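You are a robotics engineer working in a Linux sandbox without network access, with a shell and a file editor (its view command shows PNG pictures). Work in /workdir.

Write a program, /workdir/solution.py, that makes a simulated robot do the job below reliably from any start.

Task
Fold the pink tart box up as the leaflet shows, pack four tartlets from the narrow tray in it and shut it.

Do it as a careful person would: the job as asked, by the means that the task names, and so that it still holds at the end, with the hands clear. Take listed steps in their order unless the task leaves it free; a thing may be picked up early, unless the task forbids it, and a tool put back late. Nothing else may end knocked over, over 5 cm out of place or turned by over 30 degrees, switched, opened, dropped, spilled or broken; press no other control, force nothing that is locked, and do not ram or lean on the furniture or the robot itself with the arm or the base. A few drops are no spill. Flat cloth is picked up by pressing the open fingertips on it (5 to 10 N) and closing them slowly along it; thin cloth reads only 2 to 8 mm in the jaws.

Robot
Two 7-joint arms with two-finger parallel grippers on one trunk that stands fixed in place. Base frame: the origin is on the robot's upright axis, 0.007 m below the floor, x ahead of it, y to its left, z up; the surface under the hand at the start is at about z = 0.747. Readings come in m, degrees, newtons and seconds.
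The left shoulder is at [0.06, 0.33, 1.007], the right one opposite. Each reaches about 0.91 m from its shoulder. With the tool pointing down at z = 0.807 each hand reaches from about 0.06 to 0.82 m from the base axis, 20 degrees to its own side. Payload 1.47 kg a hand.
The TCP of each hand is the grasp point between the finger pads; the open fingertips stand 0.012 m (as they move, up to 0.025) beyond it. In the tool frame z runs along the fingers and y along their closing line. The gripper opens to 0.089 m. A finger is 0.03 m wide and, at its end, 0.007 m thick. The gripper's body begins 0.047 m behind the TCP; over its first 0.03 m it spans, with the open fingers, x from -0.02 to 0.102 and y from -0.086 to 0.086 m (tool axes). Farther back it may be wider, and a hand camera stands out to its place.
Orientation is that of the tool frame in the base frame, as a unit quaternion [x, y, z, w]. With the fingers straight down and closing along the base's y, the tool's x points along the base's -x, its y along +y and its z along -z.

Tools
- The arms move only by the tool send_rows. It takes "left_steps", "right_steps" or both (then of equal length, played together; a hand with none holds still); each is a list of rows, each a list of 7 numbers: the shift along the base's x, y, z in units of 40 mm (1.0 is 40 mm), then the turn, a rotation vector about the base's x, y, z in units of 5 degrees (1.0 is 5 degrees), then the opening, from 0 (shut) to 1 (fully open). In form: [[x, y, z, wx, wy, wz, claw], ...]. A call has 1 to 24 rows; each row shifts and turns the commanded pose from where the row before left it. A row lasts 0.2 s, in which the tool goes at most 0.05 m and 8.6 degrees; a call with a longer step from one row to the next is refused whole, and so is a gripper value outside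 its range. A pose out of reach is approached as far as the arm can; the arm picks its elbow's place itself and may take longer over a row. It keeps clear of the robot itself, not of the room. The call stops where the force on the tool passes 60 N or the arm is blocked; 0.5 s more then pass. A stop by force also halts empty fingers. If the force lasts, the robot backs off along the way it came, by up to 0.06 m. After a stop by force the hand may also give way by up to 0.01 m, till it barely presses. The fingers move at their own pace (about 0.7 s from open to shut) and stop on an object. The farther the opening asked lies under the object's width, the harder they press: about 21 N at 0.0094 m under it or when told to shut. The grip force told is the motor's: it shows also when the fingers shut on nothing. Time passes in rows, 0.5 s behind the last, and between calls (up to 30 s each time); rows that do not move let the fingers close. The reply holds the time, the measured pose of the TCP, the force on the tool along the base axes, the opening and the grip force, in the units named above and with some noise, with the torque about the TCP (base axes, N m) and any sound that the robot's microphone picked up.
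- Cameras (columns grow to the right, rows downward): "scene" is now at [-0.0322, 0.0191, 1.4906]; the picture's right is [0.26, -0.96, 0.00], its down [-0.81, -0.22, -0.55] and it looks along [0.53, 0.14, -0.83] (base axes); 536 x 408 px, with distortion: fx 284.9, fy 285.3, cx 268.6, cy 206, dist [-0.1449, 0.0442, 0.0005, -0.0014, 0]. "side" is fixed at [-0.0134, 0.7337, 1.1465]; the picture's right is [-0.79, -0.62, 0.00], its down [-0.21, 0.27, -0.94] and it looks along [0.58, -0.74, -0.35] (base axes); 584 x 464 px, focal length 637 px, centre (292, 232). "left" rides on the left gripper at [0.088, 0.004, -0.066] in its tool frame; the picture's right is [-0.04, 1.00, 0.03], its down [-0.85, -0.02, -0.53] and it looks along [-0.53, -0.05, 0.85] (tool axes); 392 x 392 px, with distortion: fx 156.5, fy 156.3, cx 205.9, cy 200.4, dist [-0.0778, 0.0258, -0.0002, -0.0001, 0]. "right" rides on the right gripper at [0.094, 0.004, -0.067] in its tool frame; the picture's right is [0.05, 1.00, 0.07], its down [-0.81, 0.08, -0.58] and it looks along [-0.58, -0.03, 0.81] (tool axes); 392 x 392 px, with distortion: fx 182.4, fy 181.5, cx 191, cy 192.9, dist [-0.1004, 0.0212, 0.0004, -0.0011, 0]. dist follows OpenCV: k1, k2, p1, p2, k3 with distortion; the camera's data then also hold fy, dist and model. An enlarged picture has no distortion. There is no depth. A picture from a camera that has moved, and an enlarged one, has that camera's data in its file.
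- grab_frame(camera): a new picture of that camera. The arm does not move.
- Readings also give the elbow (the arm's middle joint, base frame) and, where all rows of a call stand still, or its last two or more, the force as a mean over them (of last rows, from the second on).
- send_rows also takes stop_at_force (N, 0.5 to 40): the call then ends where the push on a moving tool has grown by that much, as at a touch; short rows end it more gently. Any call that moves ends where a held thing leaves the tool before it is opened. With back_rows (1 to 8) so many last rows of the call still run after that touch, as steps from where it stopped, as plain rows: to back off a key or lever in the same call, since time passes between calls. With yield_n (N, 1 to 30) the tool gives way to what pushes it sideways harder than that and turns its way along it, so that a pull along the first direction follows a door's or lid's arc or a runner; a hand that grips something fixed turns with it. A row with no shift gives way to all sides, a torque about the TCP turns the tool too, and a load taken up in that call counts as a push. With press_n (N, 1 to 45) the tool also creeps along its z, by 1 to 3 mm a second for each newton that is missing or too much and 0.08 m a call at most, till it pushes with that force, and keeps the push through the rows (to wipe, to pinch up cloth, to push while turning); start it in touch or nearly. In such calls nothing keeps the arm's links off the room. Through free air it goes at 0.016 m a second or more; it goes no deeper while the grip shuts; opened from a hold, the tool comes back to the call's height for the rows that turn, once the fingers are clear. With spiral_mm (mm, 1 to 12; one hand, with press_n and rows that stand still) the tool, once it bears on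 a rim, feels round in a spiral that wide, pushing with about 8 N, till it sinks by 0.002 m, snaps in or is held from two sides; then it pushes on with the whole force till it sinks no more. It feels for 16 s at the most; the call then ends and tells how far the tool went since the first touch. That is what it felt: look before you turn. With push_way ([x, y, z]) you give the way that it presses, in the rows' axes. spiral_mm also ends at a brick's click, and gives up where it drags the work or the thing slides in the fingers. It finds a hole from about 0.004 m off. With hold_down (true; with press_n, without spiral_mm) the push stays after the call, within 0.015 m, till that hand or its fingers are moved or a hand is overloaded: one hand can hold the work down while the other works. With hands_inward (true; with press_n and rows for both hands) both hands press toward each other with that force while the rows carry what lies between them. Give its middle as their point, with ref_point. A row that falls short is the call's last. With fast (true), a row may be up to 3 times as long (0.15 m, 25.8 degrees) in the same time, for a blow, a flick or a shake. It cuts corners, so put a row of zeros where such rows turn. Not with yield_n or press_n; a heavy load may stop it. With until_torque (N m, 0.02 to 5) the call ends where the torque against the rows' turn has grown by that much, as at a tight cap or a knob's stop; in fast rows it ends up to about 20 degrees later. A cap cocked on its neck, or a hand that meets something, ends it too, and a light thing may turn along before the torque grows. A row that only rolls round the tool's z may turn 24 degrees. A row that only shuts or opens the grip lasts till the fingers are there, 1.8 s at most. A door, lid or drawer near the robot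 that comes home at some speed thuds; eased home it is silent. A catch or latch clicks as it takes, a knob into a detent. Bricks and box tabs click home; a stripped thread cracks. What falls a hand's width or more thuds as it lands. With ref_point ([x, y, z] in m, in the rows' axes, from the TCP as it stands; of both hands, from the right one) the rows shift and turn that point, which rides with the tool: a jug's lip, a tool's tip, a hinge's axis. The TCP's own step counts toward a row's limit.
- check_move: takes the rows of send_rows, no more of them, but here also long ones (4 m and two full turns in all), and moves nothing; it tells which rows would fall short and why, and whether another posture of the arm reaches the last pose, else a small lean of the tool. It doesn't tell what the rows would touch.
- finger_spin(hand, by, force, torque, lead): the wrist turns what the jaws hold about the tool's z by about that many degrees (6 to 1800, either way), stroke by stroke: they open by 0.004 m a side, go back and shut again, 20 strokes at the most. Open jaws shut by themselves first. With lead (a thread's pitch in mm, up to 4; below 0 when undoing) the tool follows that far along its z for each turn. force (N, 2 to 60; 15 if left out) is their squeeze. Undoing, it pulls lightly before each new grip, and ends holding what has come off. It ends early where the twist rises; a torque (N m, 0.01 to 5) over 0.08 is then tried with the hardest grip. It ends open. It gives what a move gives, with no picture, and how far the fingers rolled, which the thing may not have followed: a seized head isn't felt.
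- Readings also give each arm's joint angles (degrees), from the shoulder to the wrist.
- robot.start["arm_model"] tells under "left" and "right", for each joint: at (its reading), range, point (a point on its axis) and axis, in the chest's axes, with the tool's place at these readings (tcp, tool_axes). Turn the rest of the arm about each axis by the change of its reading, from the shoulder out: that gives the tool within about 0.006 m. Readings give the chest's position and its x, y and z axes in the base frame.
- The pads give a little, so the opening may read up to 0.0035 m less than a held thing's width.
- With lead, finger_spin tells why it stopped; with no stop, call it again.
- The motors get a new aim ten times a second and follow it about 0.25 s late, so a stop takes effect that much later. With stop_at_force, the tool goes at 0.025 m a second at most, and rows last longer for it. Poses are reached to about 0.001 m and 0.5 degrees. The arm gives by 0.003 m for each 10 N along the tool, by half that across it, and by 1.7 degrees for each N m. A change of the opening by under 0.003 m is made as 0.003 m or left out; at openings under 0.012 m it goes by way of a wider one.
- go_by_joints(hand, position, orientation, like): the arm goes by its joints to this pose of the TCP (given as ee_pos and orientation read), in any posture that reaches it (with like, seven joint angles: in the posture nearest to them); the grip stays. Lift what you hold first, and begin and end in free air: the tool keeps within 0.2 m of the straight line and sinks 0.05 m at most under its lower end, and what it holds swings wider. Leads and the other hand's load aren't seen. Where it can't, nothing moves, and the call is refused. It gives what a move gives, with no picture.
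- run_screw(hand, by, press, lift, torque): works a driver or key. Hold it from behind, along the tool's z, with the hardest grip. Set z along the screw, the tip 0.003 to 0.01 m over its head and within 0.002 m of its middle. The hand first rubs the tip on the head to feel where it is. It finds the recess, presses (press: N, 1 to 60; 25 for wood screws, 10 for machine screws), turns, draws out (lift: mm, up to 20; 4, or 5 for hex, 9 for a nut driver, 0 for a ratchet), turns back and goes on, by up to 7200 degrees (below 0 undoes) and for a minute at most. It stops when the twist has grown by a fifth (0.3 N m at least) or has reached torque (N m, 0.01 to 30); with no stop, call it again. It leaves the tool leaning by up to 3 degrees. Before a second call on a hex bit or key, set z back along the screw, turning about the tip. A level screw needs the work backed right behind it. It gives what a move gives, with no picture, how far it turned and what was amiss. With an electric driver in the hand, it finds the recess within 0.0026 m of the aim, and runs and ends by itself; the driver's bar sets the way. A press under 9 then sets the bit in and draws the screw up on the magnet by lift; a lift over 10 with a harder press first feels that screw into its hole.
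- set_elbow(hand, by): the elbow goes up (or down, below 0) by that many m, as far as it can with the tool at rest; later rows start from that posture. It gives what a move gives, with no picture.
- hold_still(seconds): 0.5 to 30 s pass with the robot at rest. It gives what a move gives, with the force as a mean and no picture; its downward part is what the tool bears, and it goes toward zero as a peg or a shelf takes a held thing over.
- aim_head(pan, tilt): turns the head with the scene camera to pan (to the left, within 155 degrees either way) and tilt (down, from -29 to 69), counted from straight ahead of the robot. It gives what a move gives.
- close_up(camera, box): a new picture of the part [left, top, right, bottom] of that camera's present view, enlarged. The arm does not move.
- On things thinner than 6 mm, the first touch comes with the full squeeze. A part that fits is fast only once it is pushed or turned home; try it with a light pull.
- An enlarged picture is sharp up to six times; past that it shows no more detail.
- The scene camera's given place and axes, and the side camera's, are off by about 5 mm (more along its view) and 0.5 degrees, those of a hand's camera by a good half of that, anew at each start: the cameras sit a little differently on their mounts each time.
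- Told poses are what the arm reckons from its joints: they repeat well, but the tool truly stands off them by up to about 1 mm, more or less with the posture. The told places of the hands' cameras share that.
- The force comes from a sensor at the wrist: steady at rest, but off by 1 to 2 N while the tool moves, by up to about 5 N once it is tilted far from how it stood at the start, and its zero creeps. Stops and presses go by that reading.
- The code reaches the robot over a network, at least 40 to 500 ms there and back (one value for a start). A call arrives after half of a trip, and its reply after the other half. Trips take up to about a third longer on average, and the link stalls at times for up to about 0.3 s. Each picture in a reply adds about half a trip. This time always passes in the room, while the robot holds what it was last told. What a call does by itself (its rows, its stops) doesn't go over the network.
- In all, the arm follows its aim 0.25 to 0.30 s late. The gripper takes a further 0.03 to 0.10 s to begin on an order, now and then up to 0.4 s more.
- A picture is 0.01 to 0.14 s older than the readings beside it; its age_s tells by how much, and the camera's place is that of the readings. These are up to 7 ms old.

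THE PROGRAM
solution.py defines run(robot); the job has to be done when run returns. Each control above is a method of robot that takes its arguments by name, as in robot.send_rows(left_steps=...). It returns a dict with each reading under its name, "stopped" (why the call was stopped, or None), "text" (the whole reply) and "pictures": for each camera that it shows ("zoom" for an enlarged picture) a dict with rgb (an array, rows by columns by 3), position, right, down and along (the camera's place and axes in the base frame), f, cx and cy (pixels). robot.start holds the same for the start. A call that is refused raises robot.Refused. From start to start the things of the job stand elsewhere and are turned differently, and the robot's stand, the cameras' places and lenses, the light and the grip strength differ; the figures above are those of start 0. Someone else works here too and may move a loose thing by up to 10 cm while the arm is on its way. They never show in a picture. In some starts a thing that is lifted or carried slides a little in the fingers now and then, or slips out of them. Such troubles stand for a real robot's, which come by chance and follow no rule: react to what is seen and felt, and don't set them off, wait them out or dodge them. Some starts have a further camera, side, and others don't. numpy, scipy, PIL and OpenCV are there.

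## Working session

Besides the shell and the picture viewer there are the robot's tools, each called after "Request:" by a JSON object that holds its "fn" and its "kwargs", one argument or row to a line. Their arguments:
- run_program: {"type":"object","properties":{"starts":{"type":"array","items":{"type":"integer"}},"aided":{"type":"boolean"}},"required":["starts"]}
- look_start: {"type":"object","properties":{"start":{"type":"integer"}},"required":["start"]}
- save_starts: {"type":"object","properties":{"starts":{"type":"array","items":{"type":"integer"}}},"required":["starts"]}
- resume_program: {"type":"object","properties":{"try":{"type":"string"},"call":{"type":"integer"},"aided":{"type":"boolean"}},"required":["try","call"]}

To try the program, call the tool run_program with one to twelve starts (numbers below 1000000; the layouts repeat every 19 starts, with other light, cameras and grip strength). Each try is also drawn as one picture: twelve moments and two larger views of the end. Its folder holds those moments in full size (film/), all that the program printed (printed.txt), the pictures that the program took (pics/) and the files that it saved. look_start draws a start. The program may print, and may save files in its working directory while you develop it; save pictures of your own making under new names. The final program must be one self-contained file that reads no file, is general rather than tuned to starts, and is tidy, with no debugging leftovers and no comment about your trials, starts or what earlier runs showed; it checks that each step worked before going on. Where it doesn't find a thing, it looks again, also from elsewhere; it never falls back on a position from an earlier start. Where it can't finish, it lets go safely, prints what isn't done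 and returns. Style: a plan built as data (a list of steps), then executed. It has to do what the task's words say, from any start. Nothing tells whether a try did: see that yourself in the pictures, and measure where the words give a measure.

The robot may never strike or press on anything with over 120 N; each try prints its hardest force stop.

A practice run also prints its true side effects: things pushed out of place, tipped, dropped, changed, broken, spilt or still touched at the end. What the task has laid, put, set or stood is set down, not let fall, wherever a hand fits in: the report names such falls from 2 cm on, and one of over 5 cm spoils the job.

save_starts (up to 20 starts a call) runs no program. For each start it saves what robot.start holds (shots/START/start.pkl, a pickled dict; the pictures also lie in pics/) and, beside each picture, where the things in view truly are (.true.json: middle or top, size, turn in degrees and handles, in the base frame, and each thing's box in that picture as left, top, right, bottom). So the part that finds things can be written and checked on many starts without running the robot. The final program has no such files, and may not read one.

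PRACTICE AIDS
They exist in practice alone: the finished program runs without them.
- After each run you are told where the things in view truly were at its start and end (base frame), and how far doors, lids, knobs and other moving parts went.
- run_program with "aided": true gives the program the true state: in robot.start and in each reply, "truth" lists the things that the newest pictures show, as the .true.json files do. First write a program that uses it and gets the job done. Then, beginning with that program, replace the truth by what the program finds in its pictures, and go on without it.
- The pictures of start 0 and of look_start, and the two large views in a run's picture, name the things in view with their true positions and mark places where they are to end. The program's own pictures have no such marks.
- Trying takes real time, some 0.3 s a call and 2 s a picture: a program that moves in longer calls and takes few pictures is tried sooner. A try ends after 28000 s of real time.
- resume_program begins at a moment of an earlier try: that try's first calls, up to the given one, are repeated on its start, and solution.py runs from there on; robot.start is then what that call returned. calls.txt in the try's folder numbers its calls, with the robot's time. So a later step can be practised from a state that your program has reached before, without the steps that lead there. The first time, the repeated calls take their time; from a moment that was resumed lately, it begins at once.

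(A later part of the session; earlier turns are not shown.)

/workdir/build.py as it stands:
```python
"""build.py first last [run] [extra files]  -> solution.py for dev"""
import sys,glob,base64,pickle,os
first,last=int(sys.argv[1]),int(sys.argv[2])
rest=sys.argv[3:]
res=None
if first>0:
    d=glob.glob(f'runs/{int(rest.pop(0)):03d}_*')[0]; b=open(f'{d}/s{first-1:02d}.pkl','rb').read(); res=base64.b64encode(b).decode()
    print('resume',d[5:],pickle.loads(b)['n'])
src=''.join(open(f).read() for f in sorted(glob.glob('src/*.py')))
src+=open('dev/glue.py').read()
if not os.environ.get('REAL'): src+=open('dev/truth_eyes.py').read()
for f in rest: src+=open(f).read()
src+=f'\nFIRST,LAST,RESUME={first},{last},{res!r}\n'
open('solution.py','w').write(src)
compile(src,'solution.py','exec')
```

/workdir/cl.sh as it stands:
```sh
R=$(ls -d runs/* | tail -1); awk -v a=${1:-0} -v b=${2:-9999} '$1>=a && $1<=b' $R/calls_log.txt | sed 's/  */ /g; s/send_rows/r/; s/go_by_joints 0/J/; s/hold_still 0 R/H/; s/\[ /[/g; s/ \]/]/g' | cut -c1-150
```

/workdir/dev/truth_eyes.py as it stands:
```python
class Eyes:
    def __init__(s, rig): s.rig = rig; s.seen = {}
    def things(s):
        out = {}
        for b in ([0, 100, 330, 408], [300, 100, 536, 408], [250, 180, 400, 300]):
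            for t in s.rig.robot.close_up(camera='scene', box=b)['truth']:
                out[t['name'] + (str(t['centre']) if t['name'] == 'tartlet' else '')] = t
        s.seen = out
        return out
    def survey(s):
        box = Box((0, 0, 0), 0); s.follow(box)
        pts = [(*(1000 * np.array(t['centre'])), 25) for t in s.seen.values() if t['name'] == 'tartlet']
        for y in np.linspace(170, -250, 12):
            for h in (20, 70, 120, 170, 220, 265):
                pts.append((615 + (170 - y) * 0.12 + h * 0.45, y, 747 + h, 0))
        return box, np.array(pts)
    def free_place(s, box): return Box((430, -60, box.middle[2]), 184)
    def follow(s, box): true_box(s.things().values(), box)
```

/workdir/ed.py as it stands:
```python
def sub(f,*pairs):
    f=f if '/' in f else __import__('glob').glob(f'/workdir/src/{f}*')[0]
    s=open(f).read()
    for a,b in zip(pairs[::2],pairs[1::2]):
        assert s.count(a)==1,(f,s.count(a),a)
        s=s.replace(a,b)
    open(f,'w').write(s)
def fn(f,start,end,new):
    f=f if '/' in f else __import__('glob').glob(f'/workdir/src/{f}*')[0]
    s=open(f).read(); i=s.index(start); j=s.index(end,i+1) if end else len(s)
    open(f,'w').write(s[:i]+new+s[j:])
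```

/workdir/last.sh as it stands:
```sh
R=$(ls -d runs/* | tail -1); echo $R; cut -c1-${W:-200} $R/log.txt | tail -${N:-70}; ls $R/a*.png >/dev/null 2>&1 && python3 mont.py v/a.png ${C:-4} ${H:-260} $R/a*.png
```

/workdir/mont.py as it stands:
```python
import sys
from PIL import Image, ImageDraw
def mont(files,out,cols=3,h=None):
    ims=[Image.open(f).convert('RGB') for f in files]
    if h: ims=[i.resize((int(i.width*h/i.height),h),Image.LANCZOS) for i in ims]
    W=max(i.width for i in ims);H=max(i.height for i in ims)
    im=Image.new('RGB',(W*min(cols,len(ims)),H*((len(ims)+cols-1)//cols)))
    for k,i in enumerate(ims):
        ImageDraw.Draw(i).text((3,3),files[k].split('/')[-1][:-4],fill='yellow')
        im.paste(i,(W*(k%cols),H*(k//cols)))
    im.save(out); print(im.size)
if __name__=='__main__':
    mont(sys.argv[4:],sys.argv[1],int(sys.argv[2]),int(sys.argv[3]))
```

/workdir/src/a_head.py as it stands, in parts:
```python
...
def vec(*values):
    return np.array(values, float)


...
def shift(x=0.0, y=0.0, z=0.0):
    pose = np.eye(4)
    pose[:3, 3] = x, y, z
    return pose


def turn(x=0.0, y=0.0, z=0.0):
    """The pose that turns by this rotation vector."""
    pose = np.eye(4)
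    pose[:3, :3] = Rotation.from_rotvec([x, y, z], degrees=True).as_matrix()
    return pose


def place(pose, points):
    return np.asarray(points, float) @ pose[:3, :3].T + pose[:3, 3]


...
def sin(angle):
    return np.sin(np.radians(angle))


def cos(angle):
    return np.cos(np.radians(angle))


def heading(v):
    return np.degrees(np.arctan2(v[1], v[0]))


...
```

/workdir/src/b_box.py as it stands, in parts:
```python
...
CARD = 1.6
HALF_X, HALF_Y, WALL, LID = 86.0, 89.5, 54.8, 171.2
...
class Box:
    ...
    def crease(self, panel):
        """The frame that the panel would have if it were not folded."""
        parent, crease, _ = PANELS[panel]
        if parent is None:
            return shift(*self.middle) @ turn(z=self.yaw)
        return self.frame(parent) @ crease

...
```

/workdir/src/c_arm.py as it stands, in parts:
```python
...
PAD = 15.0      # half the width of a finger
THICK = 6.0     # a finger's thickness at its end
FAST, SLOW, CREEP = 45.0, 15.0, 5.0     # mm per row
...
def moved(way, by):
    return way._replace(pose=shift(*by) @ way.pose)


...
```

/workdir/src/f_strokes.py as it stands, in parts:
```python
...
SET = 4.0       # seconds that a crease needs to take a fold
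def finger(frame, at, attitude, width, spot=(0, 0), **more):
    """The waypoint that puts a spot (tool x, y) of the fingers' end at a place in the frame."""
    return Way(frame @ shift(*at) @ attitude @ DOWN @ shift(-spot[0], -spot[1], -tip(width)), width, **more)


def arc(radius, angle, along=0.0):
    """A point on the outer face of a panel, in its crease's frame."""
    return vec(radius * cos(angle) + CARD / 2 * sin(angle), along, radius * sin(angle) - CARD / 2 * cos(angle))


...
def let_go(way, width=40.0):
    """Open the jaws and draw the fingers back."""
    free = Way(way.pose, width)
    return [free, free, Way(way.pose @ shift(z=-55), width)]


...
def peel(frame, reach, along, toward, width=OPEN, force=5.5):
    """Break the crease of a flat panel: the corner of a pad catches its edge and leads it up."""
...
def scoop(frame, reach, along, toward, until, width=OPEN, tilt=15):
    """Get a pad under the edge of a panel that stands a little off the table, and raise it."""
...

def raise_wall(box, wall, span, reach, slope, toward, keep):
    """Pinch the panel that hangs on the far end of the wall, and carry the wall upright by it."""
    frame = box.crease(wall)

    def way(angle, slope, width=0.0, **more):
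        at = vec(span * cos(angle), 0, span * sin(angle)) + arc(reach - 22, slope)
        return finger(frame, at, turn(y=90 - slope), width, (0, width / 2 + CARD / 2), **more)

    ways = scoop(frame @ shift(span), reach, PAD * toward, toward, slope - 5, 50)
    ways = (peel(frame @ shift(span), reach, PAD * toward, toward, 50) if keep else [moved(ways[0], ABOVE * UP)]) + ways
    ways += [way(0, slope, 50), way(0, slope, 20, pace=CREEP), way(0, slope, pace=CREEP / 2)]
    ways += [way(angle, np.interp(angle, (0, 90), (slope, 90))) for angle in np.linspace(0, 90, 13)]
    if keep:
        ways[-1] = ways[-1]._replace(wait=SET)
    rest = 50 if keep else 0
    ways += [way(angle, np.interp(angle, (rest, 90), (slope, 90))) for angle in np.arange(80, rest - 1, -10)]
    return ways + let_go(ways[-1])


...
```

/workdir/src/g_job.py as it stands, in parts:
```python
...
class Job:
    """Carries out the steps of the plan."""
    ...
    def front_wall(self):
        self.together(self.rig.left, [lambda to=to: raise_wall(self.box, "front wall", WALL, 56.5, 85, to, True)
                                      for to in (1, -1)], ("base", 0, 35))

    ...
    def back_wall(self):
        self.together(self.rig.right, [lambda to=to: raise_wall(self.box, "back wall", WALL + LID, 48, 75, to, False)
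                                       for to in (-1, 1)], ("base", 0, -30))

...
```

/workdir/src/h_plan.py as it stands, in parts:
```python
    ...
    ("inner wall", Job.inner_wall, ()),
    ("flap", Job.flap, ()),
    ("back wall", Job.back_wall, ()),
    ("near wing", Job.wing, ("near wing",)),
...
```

Request:
{"fn": "resume_program", "kwargs": {
  "try": "026_start0",
  "call": 113,
  "aided": true
}}

```text
start 0: the program ran to its end; ended at 227 s after 69 calls; force stops 0; side effects: party box is still touched; party box inner is still touched; picture: runs/027_start0/film.png
truly, at the start (base frame, m): pink tart box middle [0.437, -0.048, 0.748], turned -161.0 degrees; tartlet middle [0.451, 0.305, 0.762], turned 161.0 degrees; pink tart box inside top [0.437, -0.049, 0.749], turned -161.0 degrees; tartlet middle [0.525, 0.272, 0.762], turned -20.0 degrees; tartlet middle [0.379, 0.278, 0.762], turned 145.0 degrees; tartlet middle [0.593, 0.288, 0.762], turned 19.0 degrees; pump barrel middle [0.347, 0.425, 0.771], turned -139.0 degrees; pink tart box left side middle [0.544, -0.011, 0.748], turned to -0.0 degrees (shut 90.0, open 0.0); pink tart box front wall middle [0.399, 0.062, 0.748], turned to -0.0 degrees (shut 90.0, open 0.0); seal ring middle [0.29, 0.365, 0.751], turned -45.0 degrees; pink tart box left front ear middle [0.506, 0.099, 0.748], turned to -0.0 degrees (shut 90.0, open 0.0); plunger spring middle [0.455, 0.381, 0.759], turned -77.0 degrees; pink tart box wall top middle [0.389, 0.09, 0.748], turned to -0.0 degrees (shut 90.0, open 0.0); narrow tray middle [0.492, 0.284, 0.751], turned -95.0 degrees; pink tart box inner wall middle [0.38, 0.118, 0.748], turned to -0.0 degrees (shut 90.0, open 0.0); pink tart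 box right side middle [0.33, -0.085, 0.748], turned to -0.0 degrees (shut 90.0, open 0.0)
truly, at the end (base frame, m): pink tart box middle [0.428, -0.059, 0.748], turned -176.0 degrees; tartlet middle [0.451, 0.305, 0.762], turned 161.0 degrees; pink tart box inside top [0.428, -0.06, 0.749], turned -176.0 degrees; tartlet middle [0.525, 0.272, 0.762], turned -20.0 degrees; tartlet middle [0.379, 0.278, 0.762], turned 145.0 degrees; tartlet middle [0.593, 0.288, 0.762], turned 19.0 degrees; pink tart box inner wall middle [0.423, 0.017, 0.822], turned to 30.4 degrees (shut 90.0, open 0.0); pink tart box wall top middle [0.422, 0.039, 0.803], turned to 30.7 degrees (shut 90.0, open 0.0); pink tart box front wall middle [0.422, 0.035, 0.775], turned to 80.1 degrees (shut 90.0, open 0.0); pink tart box right back ear middle [0.373, -0.154, 0.779], turned to 82.3 degrees (shut 90.0, open 0.0); pink tart box left back ear middle [0.497, -0.146, 0.779], turned to 81.8 degrees (shut 90.0, open 0.0); pink tart box back wall middle [0.437, -0.175, 0.748], turned to 0.0 degrees (shut 90.0, open 0.0); pink tart box right side middle [0.338, -0.065, 0.775], turned to 80.6 degrees (shut 90.0, open 0.0); pink tart box left side middle [0.519, -0.053, 0.774], turned to 80.0 degrees (shut 90.0, open 0.0); pink tart box left front ear middle [0.484, 0.034, 0.779], turned to 87.5 degrees (shut 90.0, open 0.0); pink tart box right front ear middle [0.361, 0.025, 0.779], turned to 87.6 degrees (shut 90.0, open 0.0)
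truly, parts that move: pink tart box left side turns from 90 (shut) to 0 (open) degrees: -0 at the start, -0 to 138.5 on the way, 80 at the end; pink tart box front wall turns from 90 (shut) to 0 (open) degrees: -0 at the start, -0 to 90.8 on the way, 80.1 at the end; pink tart box left front ear turns from 90 (shut) to 0 (open) degrees: -0 at the start, -2.2 to 148.1 on the way, 87.5 at the end; pink tart box wall top turns from 90 (shut) to 0 (open) degrees: -0 at the start, -0 to 63.8 on the way, 30.7 at the end; pink tart box inner wall turns from 90 (shut) to 0 (open) degrees: -0 at the start, -1.2 to 51.6 on the way, 30.4 at the end; pink tart box right side turns from 90 (shut) to 0 (open) degrees: -0 at the start, -0 to 83.6 on the way, 80.6 at the end; pink tart box right back ear turns from 90 (shut) to 0 (open) degrees: -0.9 at the start, -0.9 to 142.6 on the way, 82.3 at the end; pink tart box right front ear turns from 90 (shut) to 0 (open) degrees: -0.9 at the start, -0.9 to 148.6 on the way, 87.6 at the end
```

```bash
cd /workdir && H=230 bash last.sh
```

```text
runs/027_start0
pairs 24 24 [(4.1, (20,), False, (90,), False), (4.3, (20,), False, (90,), False)]
joints [ 37.   2.  -9. 139.  33.  35.  88.] [ 46.  -8.   5. 146.   1.  42.  53.] gap 23.0 room 25.0 54.0
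== 6 near front ear t=162 real=38 call=138 [427.8 -58.8 747.5] 183.8 ns=78 fs=78 nfe=86 nbe=82 ffe=-1 fbe=82
== 7 far front ear t=177 real=65 call=149 [427.9 -58.9 747.4] 183.8 ns=78 fs=77 nfe=86 nbe=82 ffe=86 fbe=82
== 8 front wall t=210 real=125 call=168 [428.3 -58.7 747.4] 184.0 ns=78 fs=77 nfe=86 nbe=82 ffe=86 fbe=82 fw=48 wt=18 iw=8
  STOP stopped in row 3 (left hand): the held thing left the tool; the commanded pose is now the measured one
== 9 inner wall t=226 real=156 call=182 [428.5 -59.  747.4] 184.0 ns=81 fs=80 nfe=88 nbe=82 ffe=88 fbe=82 fw=80 wt=31 iw=30
(1156, 230)
```

View /workdir/v/a.png

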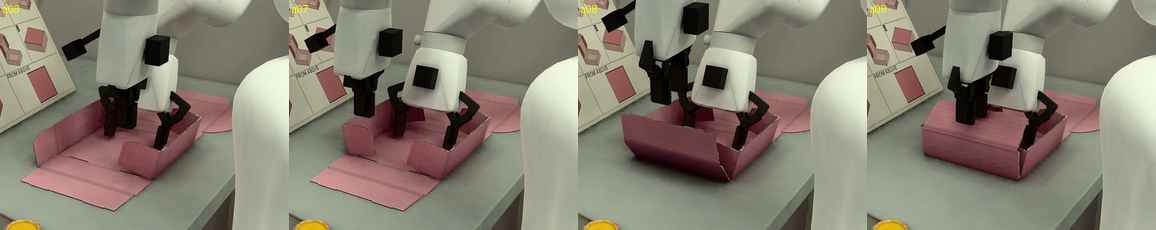

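```bash
cd /workdir && python3 - <<'EOF'
from ed import *
sub('./build.py',"RESUME={first},{last},{res!r}\\n'","RESUME={first},{last},{res!r}\\n'+os.environ.get('X','')+'\\n'")
EOF
X="TRACE=[9];SHOTS=['side',(0,-70,40),150]" python3 build.py 9 9 27
```

```text
resume 027_start0 168
```

Request:
{"fn": "resume_program", "kwargs": {
  "try": "027_start0",
  "call": 168,
  "aided": true
}}

```text
start 0: the program ran to its end; ended at 242 s after 40 calls; force stops 0; side effects: party box is still touched; party box inner is still touched; picture: runs/028_start0/film.png
truly, at the start (base frame, m): pink tart box middle [0.437, -0.048, 0.748], turned -161.0 degrees; tartlet middle [0.451, 0.305, 0.762], turned 161.0 degrees; pink tart box inside top [0.437, -0.049, 0.749], turned -161.0 degrees; tartlet middle [0.525, 0.272, 0.762], turned -20.0 degrees; tartlet middle [0.379, 0.278, 0.762], turned 145.0 degrees; tartlet middle [0.593, 0.288, 0.762], turned 19.0 degrees; pump barrel middle [0.347, 0.425, 0.771], turned -139.0 degrees; pink tart box left side middle [0.544, -0.011, 0.748], turned to -0.0 degrees (shut 90.0, open 0.0); pink tart box front wall middle [0.399, 0.062, 0.748], turned to -0.0 degrees (shut 90.0, open 0.0); seal ring middle [0.29, 0.365, 0.751], turned -45.0 degrees; pink tart box left front ear middle [0.506, 0.099, 0.748], turned to -0.0 degrees (shut 90.0, open 0.0); plunger spring middle [0.455, 0.381, 0.759], turned -77.0 degrees; pink tart box wall top middle [0.389, 0.09, 0.748], turned to -0.0 degrees (shut 90.0, open 0.0); narrow tray middle [0.492, 0.284, 0.751], turned -95.0 degrees; pink tart box inner wall middle [0.38, 0.118, 0.748], turned to -0.0 degrees (shut 90.0, open 0.0); pink tart box right side middle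 [0.33, -0.085, 0.748], turned to -0.0 degrees (shut 90.0, open 0.0)
truly, at the end (base frame, m): pink tart box middle [0.428, -0.059, 0.748], turned -176.0 degrees; tartlet middle [0.451, 0.305, 0.762], turned 161.0 degrees; pink tart box inside top [0.429, -0.06, 0.749], turned -176.0 degrees; tartlet middle [0.525, 0.272, 0.762], turned -20.0 degrees; tartlet middle [0.379, 0.278, 0.762], turned 145.0 degrees; tartlet middle [0.593, 0.288, 0.762], turned 19.0 degrees; pink tart box inner wall middle [0.423, 0.018, 0.822], turned to 31.5 degrees (shut 90.0, open 0.0); pink tart box wall top middle [0.422, 0.04, 0.803], turned to 32.0 degrees (shut 90.0, open 0.0); pink tart box front wall middle [0.422, 0.036, 0.774], turned to 79.1 degrees (shut 90.0, open 0.0); pink tart box right back ear middle [0.373, -0.154, 0.779], turned to 82.2 degrees (shut 90.0, open 0.0); pink tart box left back ear middle [0.497, -0.146, 0.779], turned to 81.8 degrees (shut 90.0, open 0.0); pink tart box back wall middle [0.437, -0.175, 0.748], turned to 0.0 degrees (shut 90.0, open 0.0); pink tart box right side middle [0.338, -0.065, 0.775], turned to 80.5 degrees (shut 90.0, open 0.0); pink tart box left side middle [0.519, -0.053, 0.774], turned to 80.0 degrees (shut 90.0, open 0.0); pink tart box left front ear middle [0.484, 0.034, 0.779], turned to 87.3 degrees (shut 90.0, open 0.0); pink tart box right front ear middle [0.361, 0.025, 0.779], turned to 87.4 degrees (shut 90.0, open 0.0)
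truly, parts that move: pink tart box left side turns from 90 (shut) to 0 (open) degrees: -0 at the start, -0 to 83.9 on the way, 80 at the end; pink tart box front wall turns from 90 (shut) to 0 (open) degrees: -0 at the start, -0 to 94.4 on the way, 79.1 at the end; pink tart box left front ear turns from 90 (shut) to 0 (open) degrees: -0 at the start, -1.2 to 148.1 on the way, 87.3 at the end; pink tart box wall top turns from 90 (shut) to 0 (open) degrees: -0 at the start, -0 to 63.8 on the way, 32 at the end; pink tart box inner wall turns from 90 (shut) to 0 (open) degrees: -0 at the start, -1.2 to 53.3 on the way, 31.5 at the end; pink tart box right side turns from 90 (shut) to 0 (open) degrees: -0 at the start, -0 to 83.9 on the way, 80.5 at the end; pink tart box left back ear turns from 90 (shut) to 0 (open) degrees: 81.9 at the start, 81.8 to 81.9 on the way, 81.8 at the end; pink tart box right front ear turns from 90 (shut) to 0 (open) degrees: -0.9 at the start, -0.9 to 148.6 on the way, 87.4 at the end
```

```bash
cd /workdir && H=200 C=5 bash last.sh
```

```text
runs/028_start0
   178 l [   0. -204.  105.] w50 [-0.1 -0.2 -0.1] [428.3 -58.7 747.4] 184.0 ns=78 fs=77 nfe=86 nbe=82 ffe=86 fbe=82 fw=48 wt=18 iw=8
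   180 l [   0. -204.   61.] w50 [ 0.1 -0.8 -0.5] [428.4 -58.7 747.4] 184.0 ns=78 fs=77 nfe=86 nbe=82 ffe=86 fbe=82 fw=48 wt=18 iw=8
   182 l [  -0. -154.   68.] w50 [ 0.4 -0.5 -0.2] [428.4 -58.7 747.3] 184.1 ns=78 fs=77 nfe=86 nbe=82 ffe=86 fbe=82 fw=59 wt=22 iw=8
   184 l [  -0. -116.   70.] w50 [ 0.3 -1.2 -0.5] [428.4 -58.9 747.3] 184.1 ns=77 fs=77 nfe=87 nbe=82 ffe=87 fbe=82 fw=80 wt=29 iw=9
   186 l [ -1. -88.  56.] w50 [-0.3 -2.3  0.9] [428.3 -58.9 747.4] 184.1 ns=79 fs=79 nfe=112 nbe=82 ffe=112 fbe=82 fw=94 wt=48 iw=15
   188 l [ -1. -68.  49.] w45 [ 3.1 -0.9 14.2] [428.5 -58.9 747.5] 184.0 ns=82 fs=82 nfe=115 nbe=82 ffe=115 fbe=82 fw=93 wt=56 iw=23
   190 l [ -2. -76.  35.] w37 [-0.2 -5.3 11.3] [428.4 -58.9 747.5] 184.0 ns=83 fs=83 nfe=117 nbe=82 ffe=117 fbe=82 fw=93 wt=53 iw=30
   192 l [ -3. -80.  28.] w34 [ 2.  -5.3 17.2] [428.6 -58.9 747.5] 184.0 ns=83 fs=83 nfe=114 nbe=82 ffe=114 fbe=82 fw=93 wt=52 iw=30
   194 l [ -3. -81.  27.] w34 [ 0.2  2.9 14.7] [428.3 -59.  747.5] 184.0 ns=83 fs=83 nfe=112 nbe=82 ffe=112 fbe=82 fw=91 wt=53 iw=32
  STOP stopped in row 1 (left hand): the held thing left the tool; the commanded pose is now the measured one
   198 l [ -3. -81.  23.] w38 [ 0.2  2.9 10.8] [428.3 -58.9 747.7] 184.0 ns=84 fs=84 nfe=106 nbe=82 ffe=106 fbe=82 fw=92 wt=36 iw=53
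   199 l [ -3. -81.  23.] w38 [ 0.2  2.9 10.8] [428.3 -58.9 747.7] 184.0 ns=84 fs=84 nfe=106 nbe=82 ffe=106 fbe=82 fw=92 wt=36 iw=53
   201 l [ -3. -81.  22.] w38 [-0.2  3.5  9.9] [428.3 -59.  747.3] 184.0 ns=84 fs=84 nfe=106 nbe=82 ffe=106 fbe=82 fw=92 wt=38 iw=53
   203 l [ -0. -87.  83.] w31 [ 0.2 -0.6  0.1] [428.5 -58.9 747.6] 183.9 ns=81 fs=80 nfe=86 nbe=82 ffe=86 fbe=82 fw=74 wt=32 iw=31
== 9 inner wall t=241 real=54 call=208 [428.5 -58.9 747.4] 184.0 ns=80 fs=80 nfe=87 nbe=82 ffe=87 fbe=82 fw=79 wt=32 iw=32
(1255, 600)
```

View /workdir/v/a.png

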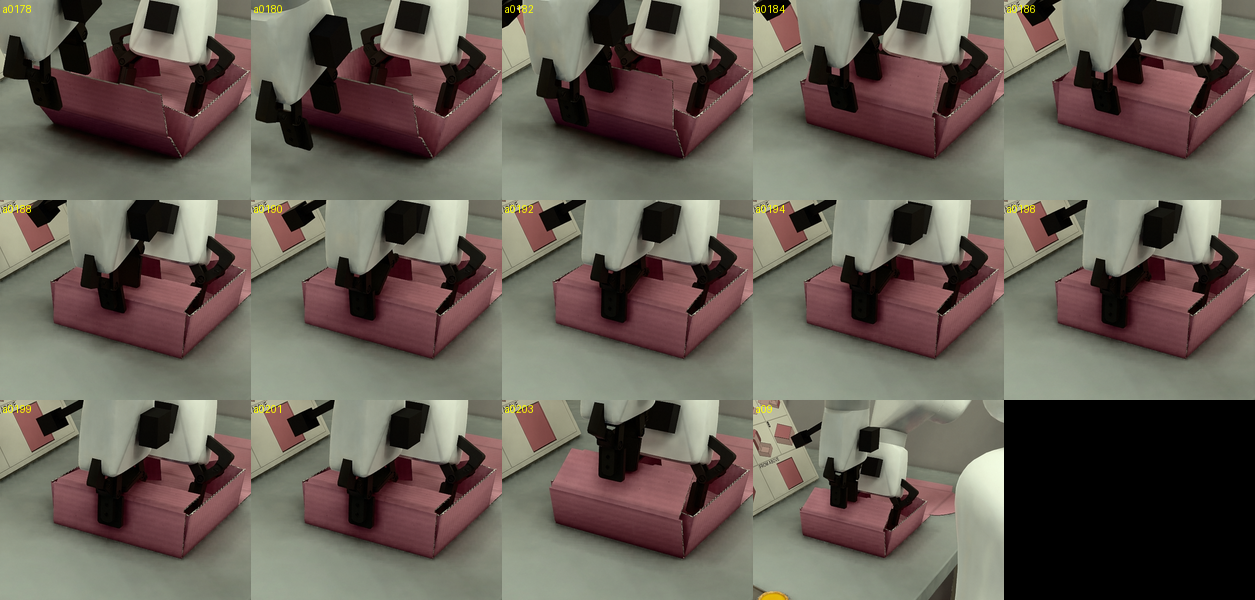

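```bash
cd /workdir && python3 - <<'EOF'
from ed import *
fn('f_','def raise_wall(',None,'''def raise_wall(box, wall, span, reach, toward, course):
    """Stand up the panel at the wall's far end, pinch it, and lift the wall by it.

    The course lists the wall's angle, the slope of the pinched panel and how long to stay so.
    """
    frame = box.crease(wall)

    def way(angle, slope, width=0.0, **more):
        at = vec(span * cos(angle), 0, span * sin(angle)) + arc(reach - 22, slope)
        return finger(frame, at, turn(y=90 - slope), width, (0, width / 2 + CARD / 2), **more)

    ways = peel(frame @ shift(span), reach, PAD * toward, toward, 50)
    ways += scoop(frame @ shift(span), reach, PAD * toward, toward, 80, 50)
    ways += [way(0, 85, 50), way(0, 85, 20, pace=CREEP), way(0, 85, pace=CREEP / 2)]
    for before, (*after, wait) in zip([(0, 85)] + course, course):
        ways += [way(*state) for state in np.linspace(before[:2], after, 9)[1:]]
        ways[-1] = ways[-1]._replace(wait=wait)
    return ways + let_go(ways[-1])


def roll_over(box):
    """Push the front wall upright by the inner wall, lead that over the ears and squeeze it home."""
    frame = box.crease("front wall")

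    def touch(angle, slope, radius):
        return WALL * vec(cos(angle), 0, sin(angle)) + arc(radius, slope)

    def behind(at):
        return finger(frame, at, np.eye(4), 40, (0, -20 - THICK), pace=SLOW)

    def astride(at, **more):
        width = max(3 - at[0], 0)
        return finger(frame, at, np.eye(4), width, (0, -width / 2), pace=CREEP, **more)

    ways = [behind(vec(85, 0, 110)), behind(vec(85, 0, 58))]
    ways += [behind(touch(angle, slope, 40)) for angle, slope in np.linspace((22, 82), (86, 180), 8)]
    ways += [astride(touch(88, slope, 33) - (3, 0, 0)) for slope in (192, 205, 220, 235, 250)]
    home = finger(frame, (-2.2, 0, 16), np.eye(4), 0, pace=CREEP / 2, wait=1.0)
    return ways + [home] + let_go(home, 30)


''')
sub('g_','''raise_wall(self.box, "front wall", WALL, 56.5, 85, to, True)''','''raise_wall(self.box, "front wall", WALL, 56.5, to, [(0, 112, SET), (45, 110, SET / 2)])''',
'''raise_wall(self.box, "back wall", WALL + LID, 48, 75, to, False)''','''raise_wall(self.box, "back wall", WALL + LID, 48, to, [(88, 95, 0), (0, 90, 0), (0, 125, SET)])''')
sub('h_','''    ("flap", Job.flap, ()),
''','')
EOF
X="TRACE=[9]" python3 build.py 8 12 27
```

```text
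resume 027_start0 149
```

Request:
{"fn": "resume_program", "kwargs": {
  "try": "027_start0",
  "call": 149,
  "aided": true
}}

```text
start 0: the program ran to its end; ended at 237 s after 46 calls; force stops 1, the hardest at 64 N; side effects: party box is still touched; party box inner is still touched; picture: runs/029_start0/film.png
truly, at the start (base frame, m): pink tart box middle [0.437, -0.048, 0.748], turned -161.0 degrees; tartlet middle [0.451, 0.305, 0.762], turned 161.0 degrees; pink tart box inside top [0.437, -0.049, 0.749], turned -161.0 degrees; tartlet middle [0.525, 0.272, 0.762], turned -20.0 degrees; tartlet middle [0.379, 0.278, 0.762], turned 145.0 degrees; tartlet middle [0.593, 0.288, 0.762], turned 19.0 degrees; pump barrel middle [0.347, 0.425, 0.771], turned -139.0 degrees; pink tart box left side middle [0.544, -0.011, 0.748], turned to -0.0 degrees (shut 90.0, open 0.0); pink tart box front wall middle [0.399, 0.062, 0.748], turned to -0.0 degrees (shut 90.0, open 0.0); seal ring middle [0.29, 0.365, 0.751], turned -45.0 degrees; pink tart box left front ear middle [0.506, 0.099, 0.748], turned to -0.0 degrees (shut 90.0, open 0.0); plunger spring middle [0.455, 0.381, 0.759], turned -77.0 degrees; pink tart box wall top middle [0.389, 0.09, 0.748], turned to -0.0 degrees (shut 90.0, open 0.0); narrow tray middle [0.492, 0.284, 0.751], turned -95.0 degrees; pink tart box inner wall middle [0.38, 0.118, 0.748], turned to -0.0 degrees (shut 90.0, open 0.0); pink tart box right side middle [0.33, -0.085, 0.748], turned to -0.0 degrees (shut 90.0, open 0.0)
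truly, at the end (base frame, m): pink tart box middle [0.428, -0.059, 0.748], turned -176.0 degrees; tartlet middle [0.451, 0.305, 0.762], turned 161.0 degrees; pink tart box inside top [0.428, -0.06, 0.749], turned -176.0 degrees; tartlet middle [0.525, 0.272, 0.762], turned -20.0 degrees; tartlet middle [0.379, 0.278, 0.762], turned 145.0 degrees; tartlet middle [0.593, 0.288, 0.762], turned 19.0 degrees; pink tart box inner wall middle [0.423, 0.02, 0.802], turned to 23.6 degrees (shut 90.0, open 0.0); pink tart box wall top middle [0.421, 0.048, 0.799], turned to 84.4 degrees (shut 90.0, open 0.0); pink tart box front wall middle [0.421, 0.04, 0.773], turned to 68.4 degrees (shut 90.0, open 0.0); pink tart box left front ear middle [0.483, 0.02, 0.775], turned to 115.7 degrees (shut 90.0, open 0.0); pink tart box right front ear middle [0.363, 0.012, 0.775], turned to 114.3 degrees (shut 90.0, open 0.0); pink tart box right back ear middle [0.377, -0.154, 0.775], turned to 82.3 degrees (shut 90.0, open 0.0); pink tart box left back ear middle [0.493, -0.146, 0.775], turned to 81.8 degrees (shut 90.0, open 0.0); pink tart box right side middle [0.342, -0.065, 0.775], turned to 88.3 degrees (shut 90.0, open 0.0); pink tart box left side middle [0.515, -0.053, 0.775], turned to 88.1 degrees (shut 90.0, open 0.0); pink tart box back wall middle [0.437, -0.175, 0.748], turned to 0.0 degrees (shut 90.0, open 0.0)
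truly, parts that move: pink tart box left side turns from 90 (shut) to 0 (open) degrees: -0 at the start, -0 to 89.3 on the way, 88.1 at the end; pink tart box front wall turns from 90 (shut) to 0 (open) degrees: -0 at the start, -0 to 70.3 on the way, 68.4 at the end; pink tart box left front ear turns from 90 (shut) to 0 (open) degrees: -0 at the start, -1.2 to 148.1 on the way, 115.7 at the end; pink tart box wall top turns from 90 (shut) to 0 (open) degrees: -0 at the start, -0 to 88.4 on the way, 84.4 at the end; pink tart box inner wall turns from 90 (shut) to 0 (open) degrees: -0 at the start, -0 to 27.2 on the way, 23.6 at the end; pink tart box right side turns from 90 (shut) to 0 (open) degrees: -0 at the start, -0 to 89.4 on the way, 88.3 at the end; pink tart box left back ear turns from 90 (shut) to 0 (open) degrees: 81.9 at the start, 81.8 to 81.9 on the way, 81.8 at the end; pink tart box right front ear turns from 90 (shut) to 0 (open) degrees: -0.9 at the start, -0.9 to 148.6 on the way, 114.3 at the end
```

```bash
cd /workdir && H=230 bash last.sh
```

```text
runs/029_start0
== 8 front wall t=215 real=65 call=174 [428.1 -58.8 747.5] 184.1 ns=78 fs=77 nfe=86 nbe=82 ffe=86 fbe=82 fw=24 wt=49 iw=10
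   179 l [  -0. -201.  110.] w40 [-0.1  0.2  0. ] [428.1 -58.8 747.5] 184.1 ns=78 fs=77 nfe=86 nbe=82 ffe=86 fbe=82 fw=24 wt=49 iw=10
   180 l [   0. -201.   58.] w40 [-0.3  0.1 -0.2] [428.1 -58.8 747.5] 184.1 ns=78 fs=77 nfe=86 nbe=82 ffe=86 fbe=82 fw=24 wt=49 iw=10
   181 l [  -0. -173.   60.] w40 [ 0.1 -0.1  0.3] [428.1 -58.7 747.5] 184.1 ns=78 fs=77 nfe=86 nbe=82 ffe=86 fbe=82 fw=27 wt=54 iw=10
   182 l [  -0. -160.   68.] w40 [-0.  -0.2 -0.2] [428.1 -58.8 747.5] 184.1 ns=78 fs=77 nfe=86 nbe=82 ffe=86 fbe=82 fw=36 wt=56 iw=10
   183 l [  -0. -145.   73.] w40 [-0.1 -0.5 -0.2] [428.1 -58.8 747.3] 184.1 ns=78 fs=77 nfe=86 nbe=82 ffe=86 fbe=82 fw=40 wt=63 iw=12
   184 l [  -0. -130.   75.] w40 [-0.4 -0.9  0.1] [428.1 -58.8 747.3] 184.1 ns=78 fs=77 nfe=86 nbe=82 ffe=86 fbe=82 fw=43 wt=71 iw=14
   185 l [  -0. -115.   74.] w40 [-0.4 -0.5  0.7] [428.1 -58.8 747.3] 184.1 ns=78 fs=77 nfe=86 nbe=82 ffe=86 fbe=82 fw=46 wt=78 iw=16
   186 l [  -0. -101.   70.] w40 [ 0.  -1.   0.2] [428.1 -58.8 747.3] 184.1 ns=78 fs=77 nfe=86 nbe=82 ffe=86 fbe=82 fw=46 wt=85 iw=18
   187 l [ -0. -89.  66.] w40 [ 1.3 -0.1  4.1] [428.1 -58.9 747.4] 184.0 ns=78 fs=78 nfe=100 nbe=82 ffe=101 fbe=82 fw=56 wt=86 iw=18
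   188 l [ -0. -77.  59.] w40 [1.6 1.5 5.8] [428.  -59.  747.5] 184.1 ns=85 fs=85 nfe=119 nbe=82 ffe=120 fbe=82 fw=67 wt=86 iw=19
   189 l [ -0. -71.  56.] w38 [1.9 2.  9.3] [428.1 -59.1 747.6] 184.0 ns=88 fs=88 nfe=122 nbe=82 ffe=122 fbe=82 fw=68 wt=86 iw=21
   190 l [ -1. -69.  55.] w38 [ 5.8  1.1 21.9] [428.1 -59.  747.6] 184.0 ns=88 fs=88 nfe=122 nbe=82 ffe=123 fbe=82 fw=69 wt=86 iw=22
   191 l [ -1. -69.  55.] w35 [11.6 -2.2 35.8] [428.3 -59.  747.3] 184.0 ns=88 fs=88 nfe=123 nbe=82 ffe=124 fbe=82 fw=69 wt=84 iw=24
   192 l [ -1. -69.  55.] w31 [12.5 -0.1 42.1] [428.1 -58.9 747.4] 184.0 ns=89 fs=89 nfe=124 nbe=82 ffe=125 fbe=82 fw=70 wt=82 iw=26
   193 l [ -1. -71.  55.] w26 [15.5 -1.4 52.2] [428.2 -59.  747.5] 184.0 ns=89 fs=89 nfe=125 nbe=82 ffe=126 fbe=82 fw=70 wt=82 iw=27
  STOP stopped in row 3 (left hand): the force on the tool passed its limit at 64 N (the readings are from after the stop); the commanded pose is now the measured one
le "solution.py", line 832, in traced_perform
    try: return _perform(self, ways)
                ~~~~~~~~^^^^^^^^^^^^
  File "solution.py", line 375, in perform
    self.go(batch)
    ~~~~~~~^^^^^^^
  File "solution.py", line 827, in traced_go
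    _go(self, [w]); b = true_box(self.rig.reply['truth'], job.box.folded({})); fr = job.box.frame()
    ~~~^^^^^^^^^^^
  File "solution.py", line 332, in go
    self.command("send_rows", **{f"{self.name}_steps": np.array(rows).tolist()})
    ~~~~~~~~~~~~^^^^^^^^^^^^^^^^^^^^^^^^^^^^^^^^^^^^^^^^^^^^^^^^^^^^^^^^^^^^^^^^
  File "solution.py", line 311, in command
    raise (Slipped if "left the tool" in stopped else Trouble)(f"the {self.name} hand {stopped}")
<run_path>.Trouble: the left hand stopped in row 3 (left hand): the force on the tool passed its limit at 64 N (the readings are from after the stop); the commanded pose is now the measured one

(578, 230)
```

View /workdir/v/a.png

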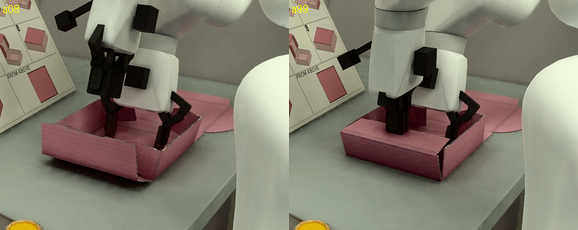

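```bash
cd /workdir && python3 - <<'EOF'
from ed import *
fn('f_','def roll_over(',None,'''def roll_over(box):
    """One fingertip holds the front wall upright, the other leads the inner wall over the ears."""
    frame = box.crease("front wall")

    def way(angle, slope, radius, pace=SLOW):
        outer = arc(radius, angle)
        inner = arc(WALL, angle) + arc(4, angle + 90) + arc(31, slope)
        x, _, z = inner - outer
        width = np.hypot(x, z)
        return finger(frame, outer, turn(y=heading((-x, z))), width, (0, width / 2), pace=pace)

    first = way(70, 138, 45)
    ways = [moved(first, place(frame, (x, 0, z)) - frame[:3, 3]) for x, z in ((60, 40), (60, 0))]
    ways += [first, way(80, 142, 44), way(88, 146, 43)]
    ways += [way(88, slope, radius, CREEP) for slope, radius
             in ((163, 42), (180, 40), (195, 37), (210, 33), (225, 29), (240, 26), (255, 24))]
    home = finger(frame, (-2.2, 0, 16), np.eye(4), 0, pace=CREEP / 2, wait=1.0)
    return ways + [home] + let_go(home, 30)


''')
sub('g_','[(0, 112, SET), (45, 110, SET / 2)]','[(88, 100, SET), (8, 118, SET), (42, 102, 0)]')
EOF
X="TRACE=[9]" python3 build.py 8 12 27
```

```text
resume 027_start0 149
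```

Request:
{"fn": "resume_program", "kwargs": {
  "try": "027_start0",
  "call": 149,
  "aided": true
}}

```text
start 0: the program ran to its end; ended at 299 s after 83 calls; force stops 0; side effects: party box flap is still touched; picture: runs/030_start0/film.png
truly, at the start (base frame, m): pink tart box middle [0.437, -0.048, 0.748], turned -161.0 degrees; tartlet middle [0.451, 0.305, 0.762], turned 161.0 degrees; pink tart box inside top [0.437, -0.049, 0.749], turned -161.0 degrees; tartlet middle [0.525, 0.272, 0.762], turned -20.0 degrees; tartlet middle [0.379, 0.278, 0.762], turned 145.0 degrees; tartlet middle [0.593, 0.288, 0.762], turned 19.0 degrees; pump barrel middle [0.347, 0.425, 0.771], turned -139.0 degrees; pink tart box left side middle [0.544, -0.011, 0.748], turned to -0.0 degrees (shut 90.0, open 0.0); pink tart box front wall middle [0.399, 0.062, 0.748], turned to -0.0 degrees (shut 90.0, open 0.0); seal ring middle [0.29, 0.365, 0.751], turned -45.0 degrees; pink tart box left front ear middle [0.506, 0.099, 0.748], turned to -0.0 degrees (shut 90.0, open 0.0); plunger spring middle [0.455, 0.381, 0.759], turned -77.0 degrees; pink tart box wall top middle [0.389, 0.09, 0.748], turned to -0.0 degrees (shut 90.0, open 0.0); narrow tray middle [0.492, 0.284, 0.751], turned -95.0 degrees; pink tart box inner wall middle [0.38, 0.118, 0.748], turned to -0.0 degrees (shut 90.0, open 0.0); pink tart box right side middle [0.33, -0.085, 0.748], turned to -0.0 degrees (shut 90.0, open 0.0)
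truly, at the end (base frame, m): pink tart box middle [0.425, -0.029, 0.748], turned -176.0 degrees; tartlet middle [0.451, 0.305, 0.762], turned 161.0 degrees; pink tart box inside top [0.425, -0.03, 0.749], turned -176.0 degrees; tartlet middle [0.525, 0.272, 0.762], turned -20.0 degrees; tartlet middle [0.379, 0.278, 0.762], turned 145.0 degrees; tartlet middle [0.593, 0.288, 0.762], turned 19.0 degrees; pink tart box lid flap middle [0.448, -0.336, 0.814], turned to 86.1 degrees (shut 90.0, open 0.0); pink tart box lid middle [0.442, -0.256, 0.774], turned to 2.3 degrees (shut 90.0, open 0.0); pink tart box left side middle [0.515, -0.022, 0.774], turned to 79.8 degrees (shut 90.0, open 0.0); pink tart box inner wall middle [0.417, 0.069, 0.805], turned to 60.1 degrees (shut 90.0, open 0.0); pink tart box right side middle [0.334, -0.036, 0.774], turned to 80.0 degrees (shut 90.0, open 0.0); pink tart box left back ear middle [0.494, -0.115, 0.779], turned to 81.7 degrees (shut 90.0, open 0.0); pink tart box right back ear middle [0.369, -0.125, 0.779], turned to 82.1 degrees (shut 90.0, open 0.0); pink tart box right lid wing middle [0.338, -0.267, 0.775], turned to 0.0 degrees (shut 90.0, open 0.0); pink tart box left lid wing middle [0.546, -0.251, 0.775], turned to 0.2 degrees (shut 90.0, open 0.0); pink tart box left front ear middle [0.48, 0.065, 0.779], turned to 85.8 degrees (shut 90.0, open 0.0)
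truly, parts that move: pink tart box left side turns from 90 (shut) to 0 (open) degrees: -0 at the start, -0 to 91.5 on the way, 79.8 at the end; pink tart box front wall turns from 90 (shut) to 0 (open) degrees: -0 at the start, -0 to 90.7 on the way, 51.1 at the end; pink tart box left front ear turns from 90 (shut) to 0 (open) degrees: -0 at the start, -0 to 111 on the way, 85.8 at the end; pink tart box wall top turns from 90 (shut) to 0 (open) degrees: -0 at the start, -0 to 87.8 on the way, 46.6 at the end; pink tart box inner wall turns from 90 (shut) to 0 (open) degrees: -0 at the start, -0 to 119.4 on the way, 60.1 at the end; pink tart box right side turns from 90 (shut) to 0 (open) degrees: -0 at the start, -0 to 91.3 on the way, 80 at the end; pink tart box right back ear turns from 90 (shut) to 0 (open) degrees: 82.3 at the start, 82.1 to 82.3 on the way, 82.1 at the end; pink tart box back wall turns from 90 (shut) to 0 (open) degrees: 0 at the start, 0 to 1.1 on the way, -0 at the end
```

```bash
cd /workdir && H=230 bash last.sh
```

```text
runs/030_start0
== 8 front wall t=218 real=70 call=174 [428.2 -58.8 747.4] 184.1 ns=78 fs=77 nfe=86 nbe=82 ffe=86 fbe=82 fw=36 wt=46 iw=9
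   180 l [   0. -155.   98.] w40 [-0.3 -0.4 -0.1] [428.2 -58.8 747.4] 184.1 ns=78 fs=77 nfe=86 nbe=82 ffe=86 fbe=82 fw=36 wt=46 iw=9
   181 l [  -0. -155.   58.] w40 [ 0.2 -0.9 -0.2] [428.2 -58.8 747.4] 184.1 ns=78 fs=77 nfe=86 nbe=82 ffe=86 fbe=82 fw=36 wt=46 iw=9
   182 l [ -0. -94.  59.] w40 [-0.1 -1.2 -0.5] [428.3 -58.7 747.3] 184.1 ns=78 fs=77 nfe=86 nbe=82 ffe=86 fbe=82 fw=70 wt=59 iw=11
   183 l [ -0. -85.  59.] w40 [ 0.4 -1.8 -1.1] [428.4 -58.7 747.3] 184.1 ns=77 fs=77 nfe=88 nbe=82 ffe=88 fbe=82 fw=79 wt=55 iw=10
   184 l [ -1. -78.  58.] w41 [-0.7 -2.4 -1.5] [428.4 -58.8 747.3] 184.1 ns=78 fs=77 nfe=99 nbe=82 ffe=99 fbe=82 fw=87 wt=52 iw=10
   185 l [ -0. -75.  55.] w41 [ 0.2 -0.6  1.6] [428.3 -58.9 747.3] 184.0 ns=80 fs=80 nfe=105 nbe=82 ffe=106 fbe=82 fw=89 wt=60 iw=13
   186 l [ -0. -72.  51.] w39 [-0.  -0.1  3.4] [428.4 -58.8 747.4] 184.1 ns=84 fs=84 nfe=110 nbe=82 ffe=111 fbe=82 fw=90 wt=67 iw=17
   187 l [ -0. -73.  46.] w37 [1.7 1.1 4.7] [428.2 -58.8 747.6] 184.0 ns=90 fs=90 nfe=109 nbe=82 ffe=110 fbe=82 fw=90 wt=78 iw=19
   188 l [ -1. -75.  44.] w34 [ 3.9 -3.4 12.8] [428.2 -59.  747.5] 184.1 ns=91 fs=92 nfe=102 nbe=82 ffe=104 fbe=82 fw=88 wt=83 iw=23
   189 l [ -1. -75.  41.] w30 [ 3.4  0.4 13.4] [428.3 -58.9 747.4] 184.1 ns=86 fs=92 nfe=94 nbe=82 ffe=103 fbe=82 fw=91 wt=54 iw=64
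   190 l [ -1. -77.  38.] w26 [ 4.7  1.  17.1] [428.4 -59.  747.5] 184.1 ns=86 fs=92 nfe=93 nbe=82 ffe=100 fbe=82 fw=91 wt=38 iw=90
   191 l [ -1. -80.  34.] w19 [ 5.4  1.9 16. ] [428.2 -58.8 747.4] 184.1 ns=86 fs=92 nfe=91 nbe=82 ffe=95 fbe=82 fw=91 wt=32 iw=114
   192 l [ -2. -87.  28.] w6 [ 4.5 -7.6 22. ] [428.4 -59.  747.4] 184.0 ns=88 fs=88 nfe=90 nbe=82 ffe=90 fbe=82 fw=90 wt=60 iw=119
   194 l [ -1. -87.  27.] w30 [-0.1  0.1  0.5] [428.5 -59.  747.3] 184.1 ns=89 fs=89 nfe=90 nbe=82 ffe=90 fbe=82 fw=88 wt=68 iw=88
   195 l [ -1. -87.  27.] w30 [0.4 0.3 0.4] [428.5 -59.  747.3] 184.1 ns=89 fs=89 nfe=90 nbe=82 ffe=90 fbe=82 fw=88 wt=68 iw=88
   196 l [ -0. -88.  71.] w30 [ 0.3 -1.  -1.4] [428.6 -59.1 747.4] 184.0 ns=82 fs=82 nfe=86 nbe=82 ffe=86 fbe=82 fw=52 wt=47 iw=62
== 9 inner wall t=247 real=121 call=200 [428.5 -59.1 747.4] 184.0 ns=82 fs=82 nfe=86 nbe=82 ffe=86 fbe=82 fw=52 wt=47 iw=62
pairs 24 8 [(3.2, (20,), True, (1,), False), (3.4, (20,), True, (1,), False)]
joints [ 37.  12.   5. 128.  28.  28. 113.] [-14.   6.   4. 127.  -2.  60. -22.] gap 109.0 room 25.0 25.0
== 10 back wall t=295 real=190 call=230 [427.1 -58.5 754.2] 184.3 ns=80 fs=80 nfe=86 nbe=82 ffe=86 fbe=82 fw=51 wt=47 iw=60 l=4 f=124
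pairs 24 0 []
Traceback (most recent call last):
  File "solution.py", line 856, in run
    act(job, *args); TRACING.clear(); job.look()
    ~~~^^^^^^^^^^^^
  File "solution.py", line 749, in wing
    self.together(self.rig.right, [lambda tilt=tilt: fold_up(self.box.laid_open(), panel, 157, 143 * out, out, OPEN, tilt) for tilt in (15, 5)],
    ~~~~~~~~~~~~~^^^^^^^^^^^^^^^^^^^^^^^^^^^^^^^^^^^^^^^^^^^^^^^^^^^^^^^^^^^^^^^^^^^^^^^^^^^^^^^^^^^^^^^^^^^^^^^^^^^^^^^^^^^^^^^^^^^^^^^^^^^^^^^
  File "solution.py", line 703, in together
    raise Trouble("the hands do not both fit at the box")
<run_path>.Trouble: the hands do not both fit at the box

(1156, 230)
```

View /workdir/v/a.png

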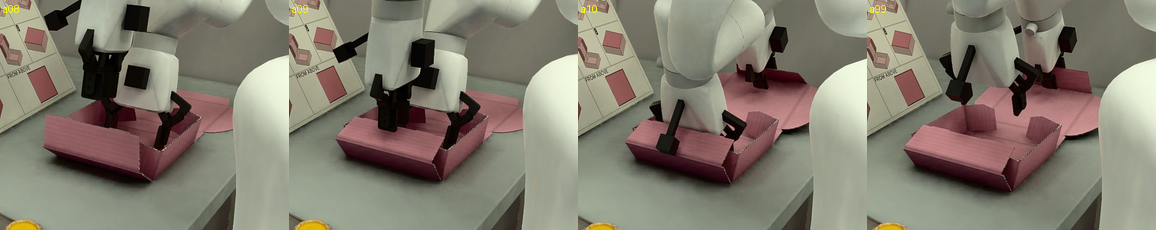

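```bash
cd /workdir && bash cl.sh 203 232; python3 mont.py v/b.png 4 300 $(ls runs/030_start0/film/* | tail -6 | head -4)
```

```text
203 J L 2.5 [427.5 -39. 908.8] [0.3 0.5 0.5] 29.6 [330.2 -329.6 1016.5] [0.3 -0.4 0.] 88.4
204 r 2 L 1.6 [427.2 -38.9 848.9] [0.5 0.3 0.4] 88.7 [330.2 -329.6 1016.6] [0.3 -0.4 0.1] 88.4
205 J R 3.1 [427.3 -38.9 849.] [0.4 0.7 0.2] 88.7 [455.3 -405.7 859.2] [0.2 -0.1 -0.1] 88.4
206 r 1 R 1.3 [427.3 -38.9 849.] [0.2 0.5 0.4] 88.7 [454.6 -404.8 859.3] [0.1 -0.1 -0.1] 50.3
210 r 7 L 2.8 [426.7 -39.6 764.6] [-5.9 7.5 21.7] 89.2 [454.3 -404.7 859.6] [0.1 -0.2 -0.1] 50.3
211 r 1 L 0.9 [426.7 -39.5 764.7] [-2.8 2.8 20.] 89.2 [454.4 -404.8 859.5] [0.2 -0.3 -0.1] 50.3
212 r 1 L 0.9 [426.2 -39.5 764.7] [0. 0.2 21.] 89.2 [454.4 -404.8 859.5] [0.2 -0.3 -0.1] 50.3
216 r 6 R 2.7 [426.2 -39.5 764.7] [0. 0.5 20.9] 89.2 [453.5 -406.2 774.] [-2.5 -0.8 5.1] 50.8
217 r 1 R 0.9 [426.2 -39.5 764.7] [-0.1 0.1 21.2] 89.2 [453.4 -406.2 774.1] [-0.9 0.1 3.3] 50.3
218 r 4 R 1.5 [426.2 -39.5 764.7] [-0.2 0.7 21.4] 89.2 [453.1 -399.2 774.4] [-0.1 -2.7 2.2] 51.2
219 r 1 R 0.9 [426.2 -39.5 764.6] [-0.3 0.6 21.4] 89.2 [452.8 -398.4 774.4] [1.5 -6.2 0.5] 52.0
220 r 11 R 2.9 [426.1 -39.4 764.6] [-0.3 0.4 21.3] 89.2 [451.9 -385. 807.] [0.1 -4. 1.2] 51.2
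221 H 2.7 [426.1 -39.3 764.6] [-0.3 0.6 21.8] 89.2 [451.9 -384.8 807.1] [0.3 -3.8 1.1] 51.2
222 r 24 R 6.0 [426.1 -39.3 764.6] [-0.2 0.6 21.4] 89.2 [449.2 -376.4 799.3] [0.6 -1.5 0.3] 4.8
223 r 24 R 5.5 [426.4 -39.2 764.6] [-1.2 1.9 21.6] 89.2 [447.9 -348.2 793.3] [0.8 -3.1 0.2] 2.0
224 r 1 R 0.9 [426.4 -39.2 764.6] [-1.1 1.7 21.8] 89.2 [447.7 -345.1 791.2] [2.8 -2.8 0.3] 2.0
225 H 4.7 [426.3 -39.2 764.6] [-1.5 1.9 21.9] 89.2 [447.3 -345.1 790.2] [0.7 -2.7 0.1] 2.0
226 r 4 R 1.9 [426.3 -39.2 764.6] [-0.9 1.2 21.6] 89.2 [444.3 -312.2 835.] [0.8 -1.7 0.2] 39.9
231 r 5 L 2.9 [426. -39.5 848.8] [1. 0. -0.3] 88.7 [444.4 -312.5 834.2] [0.2 -0.7 -0.3] 39.9
(1920, 300)
```

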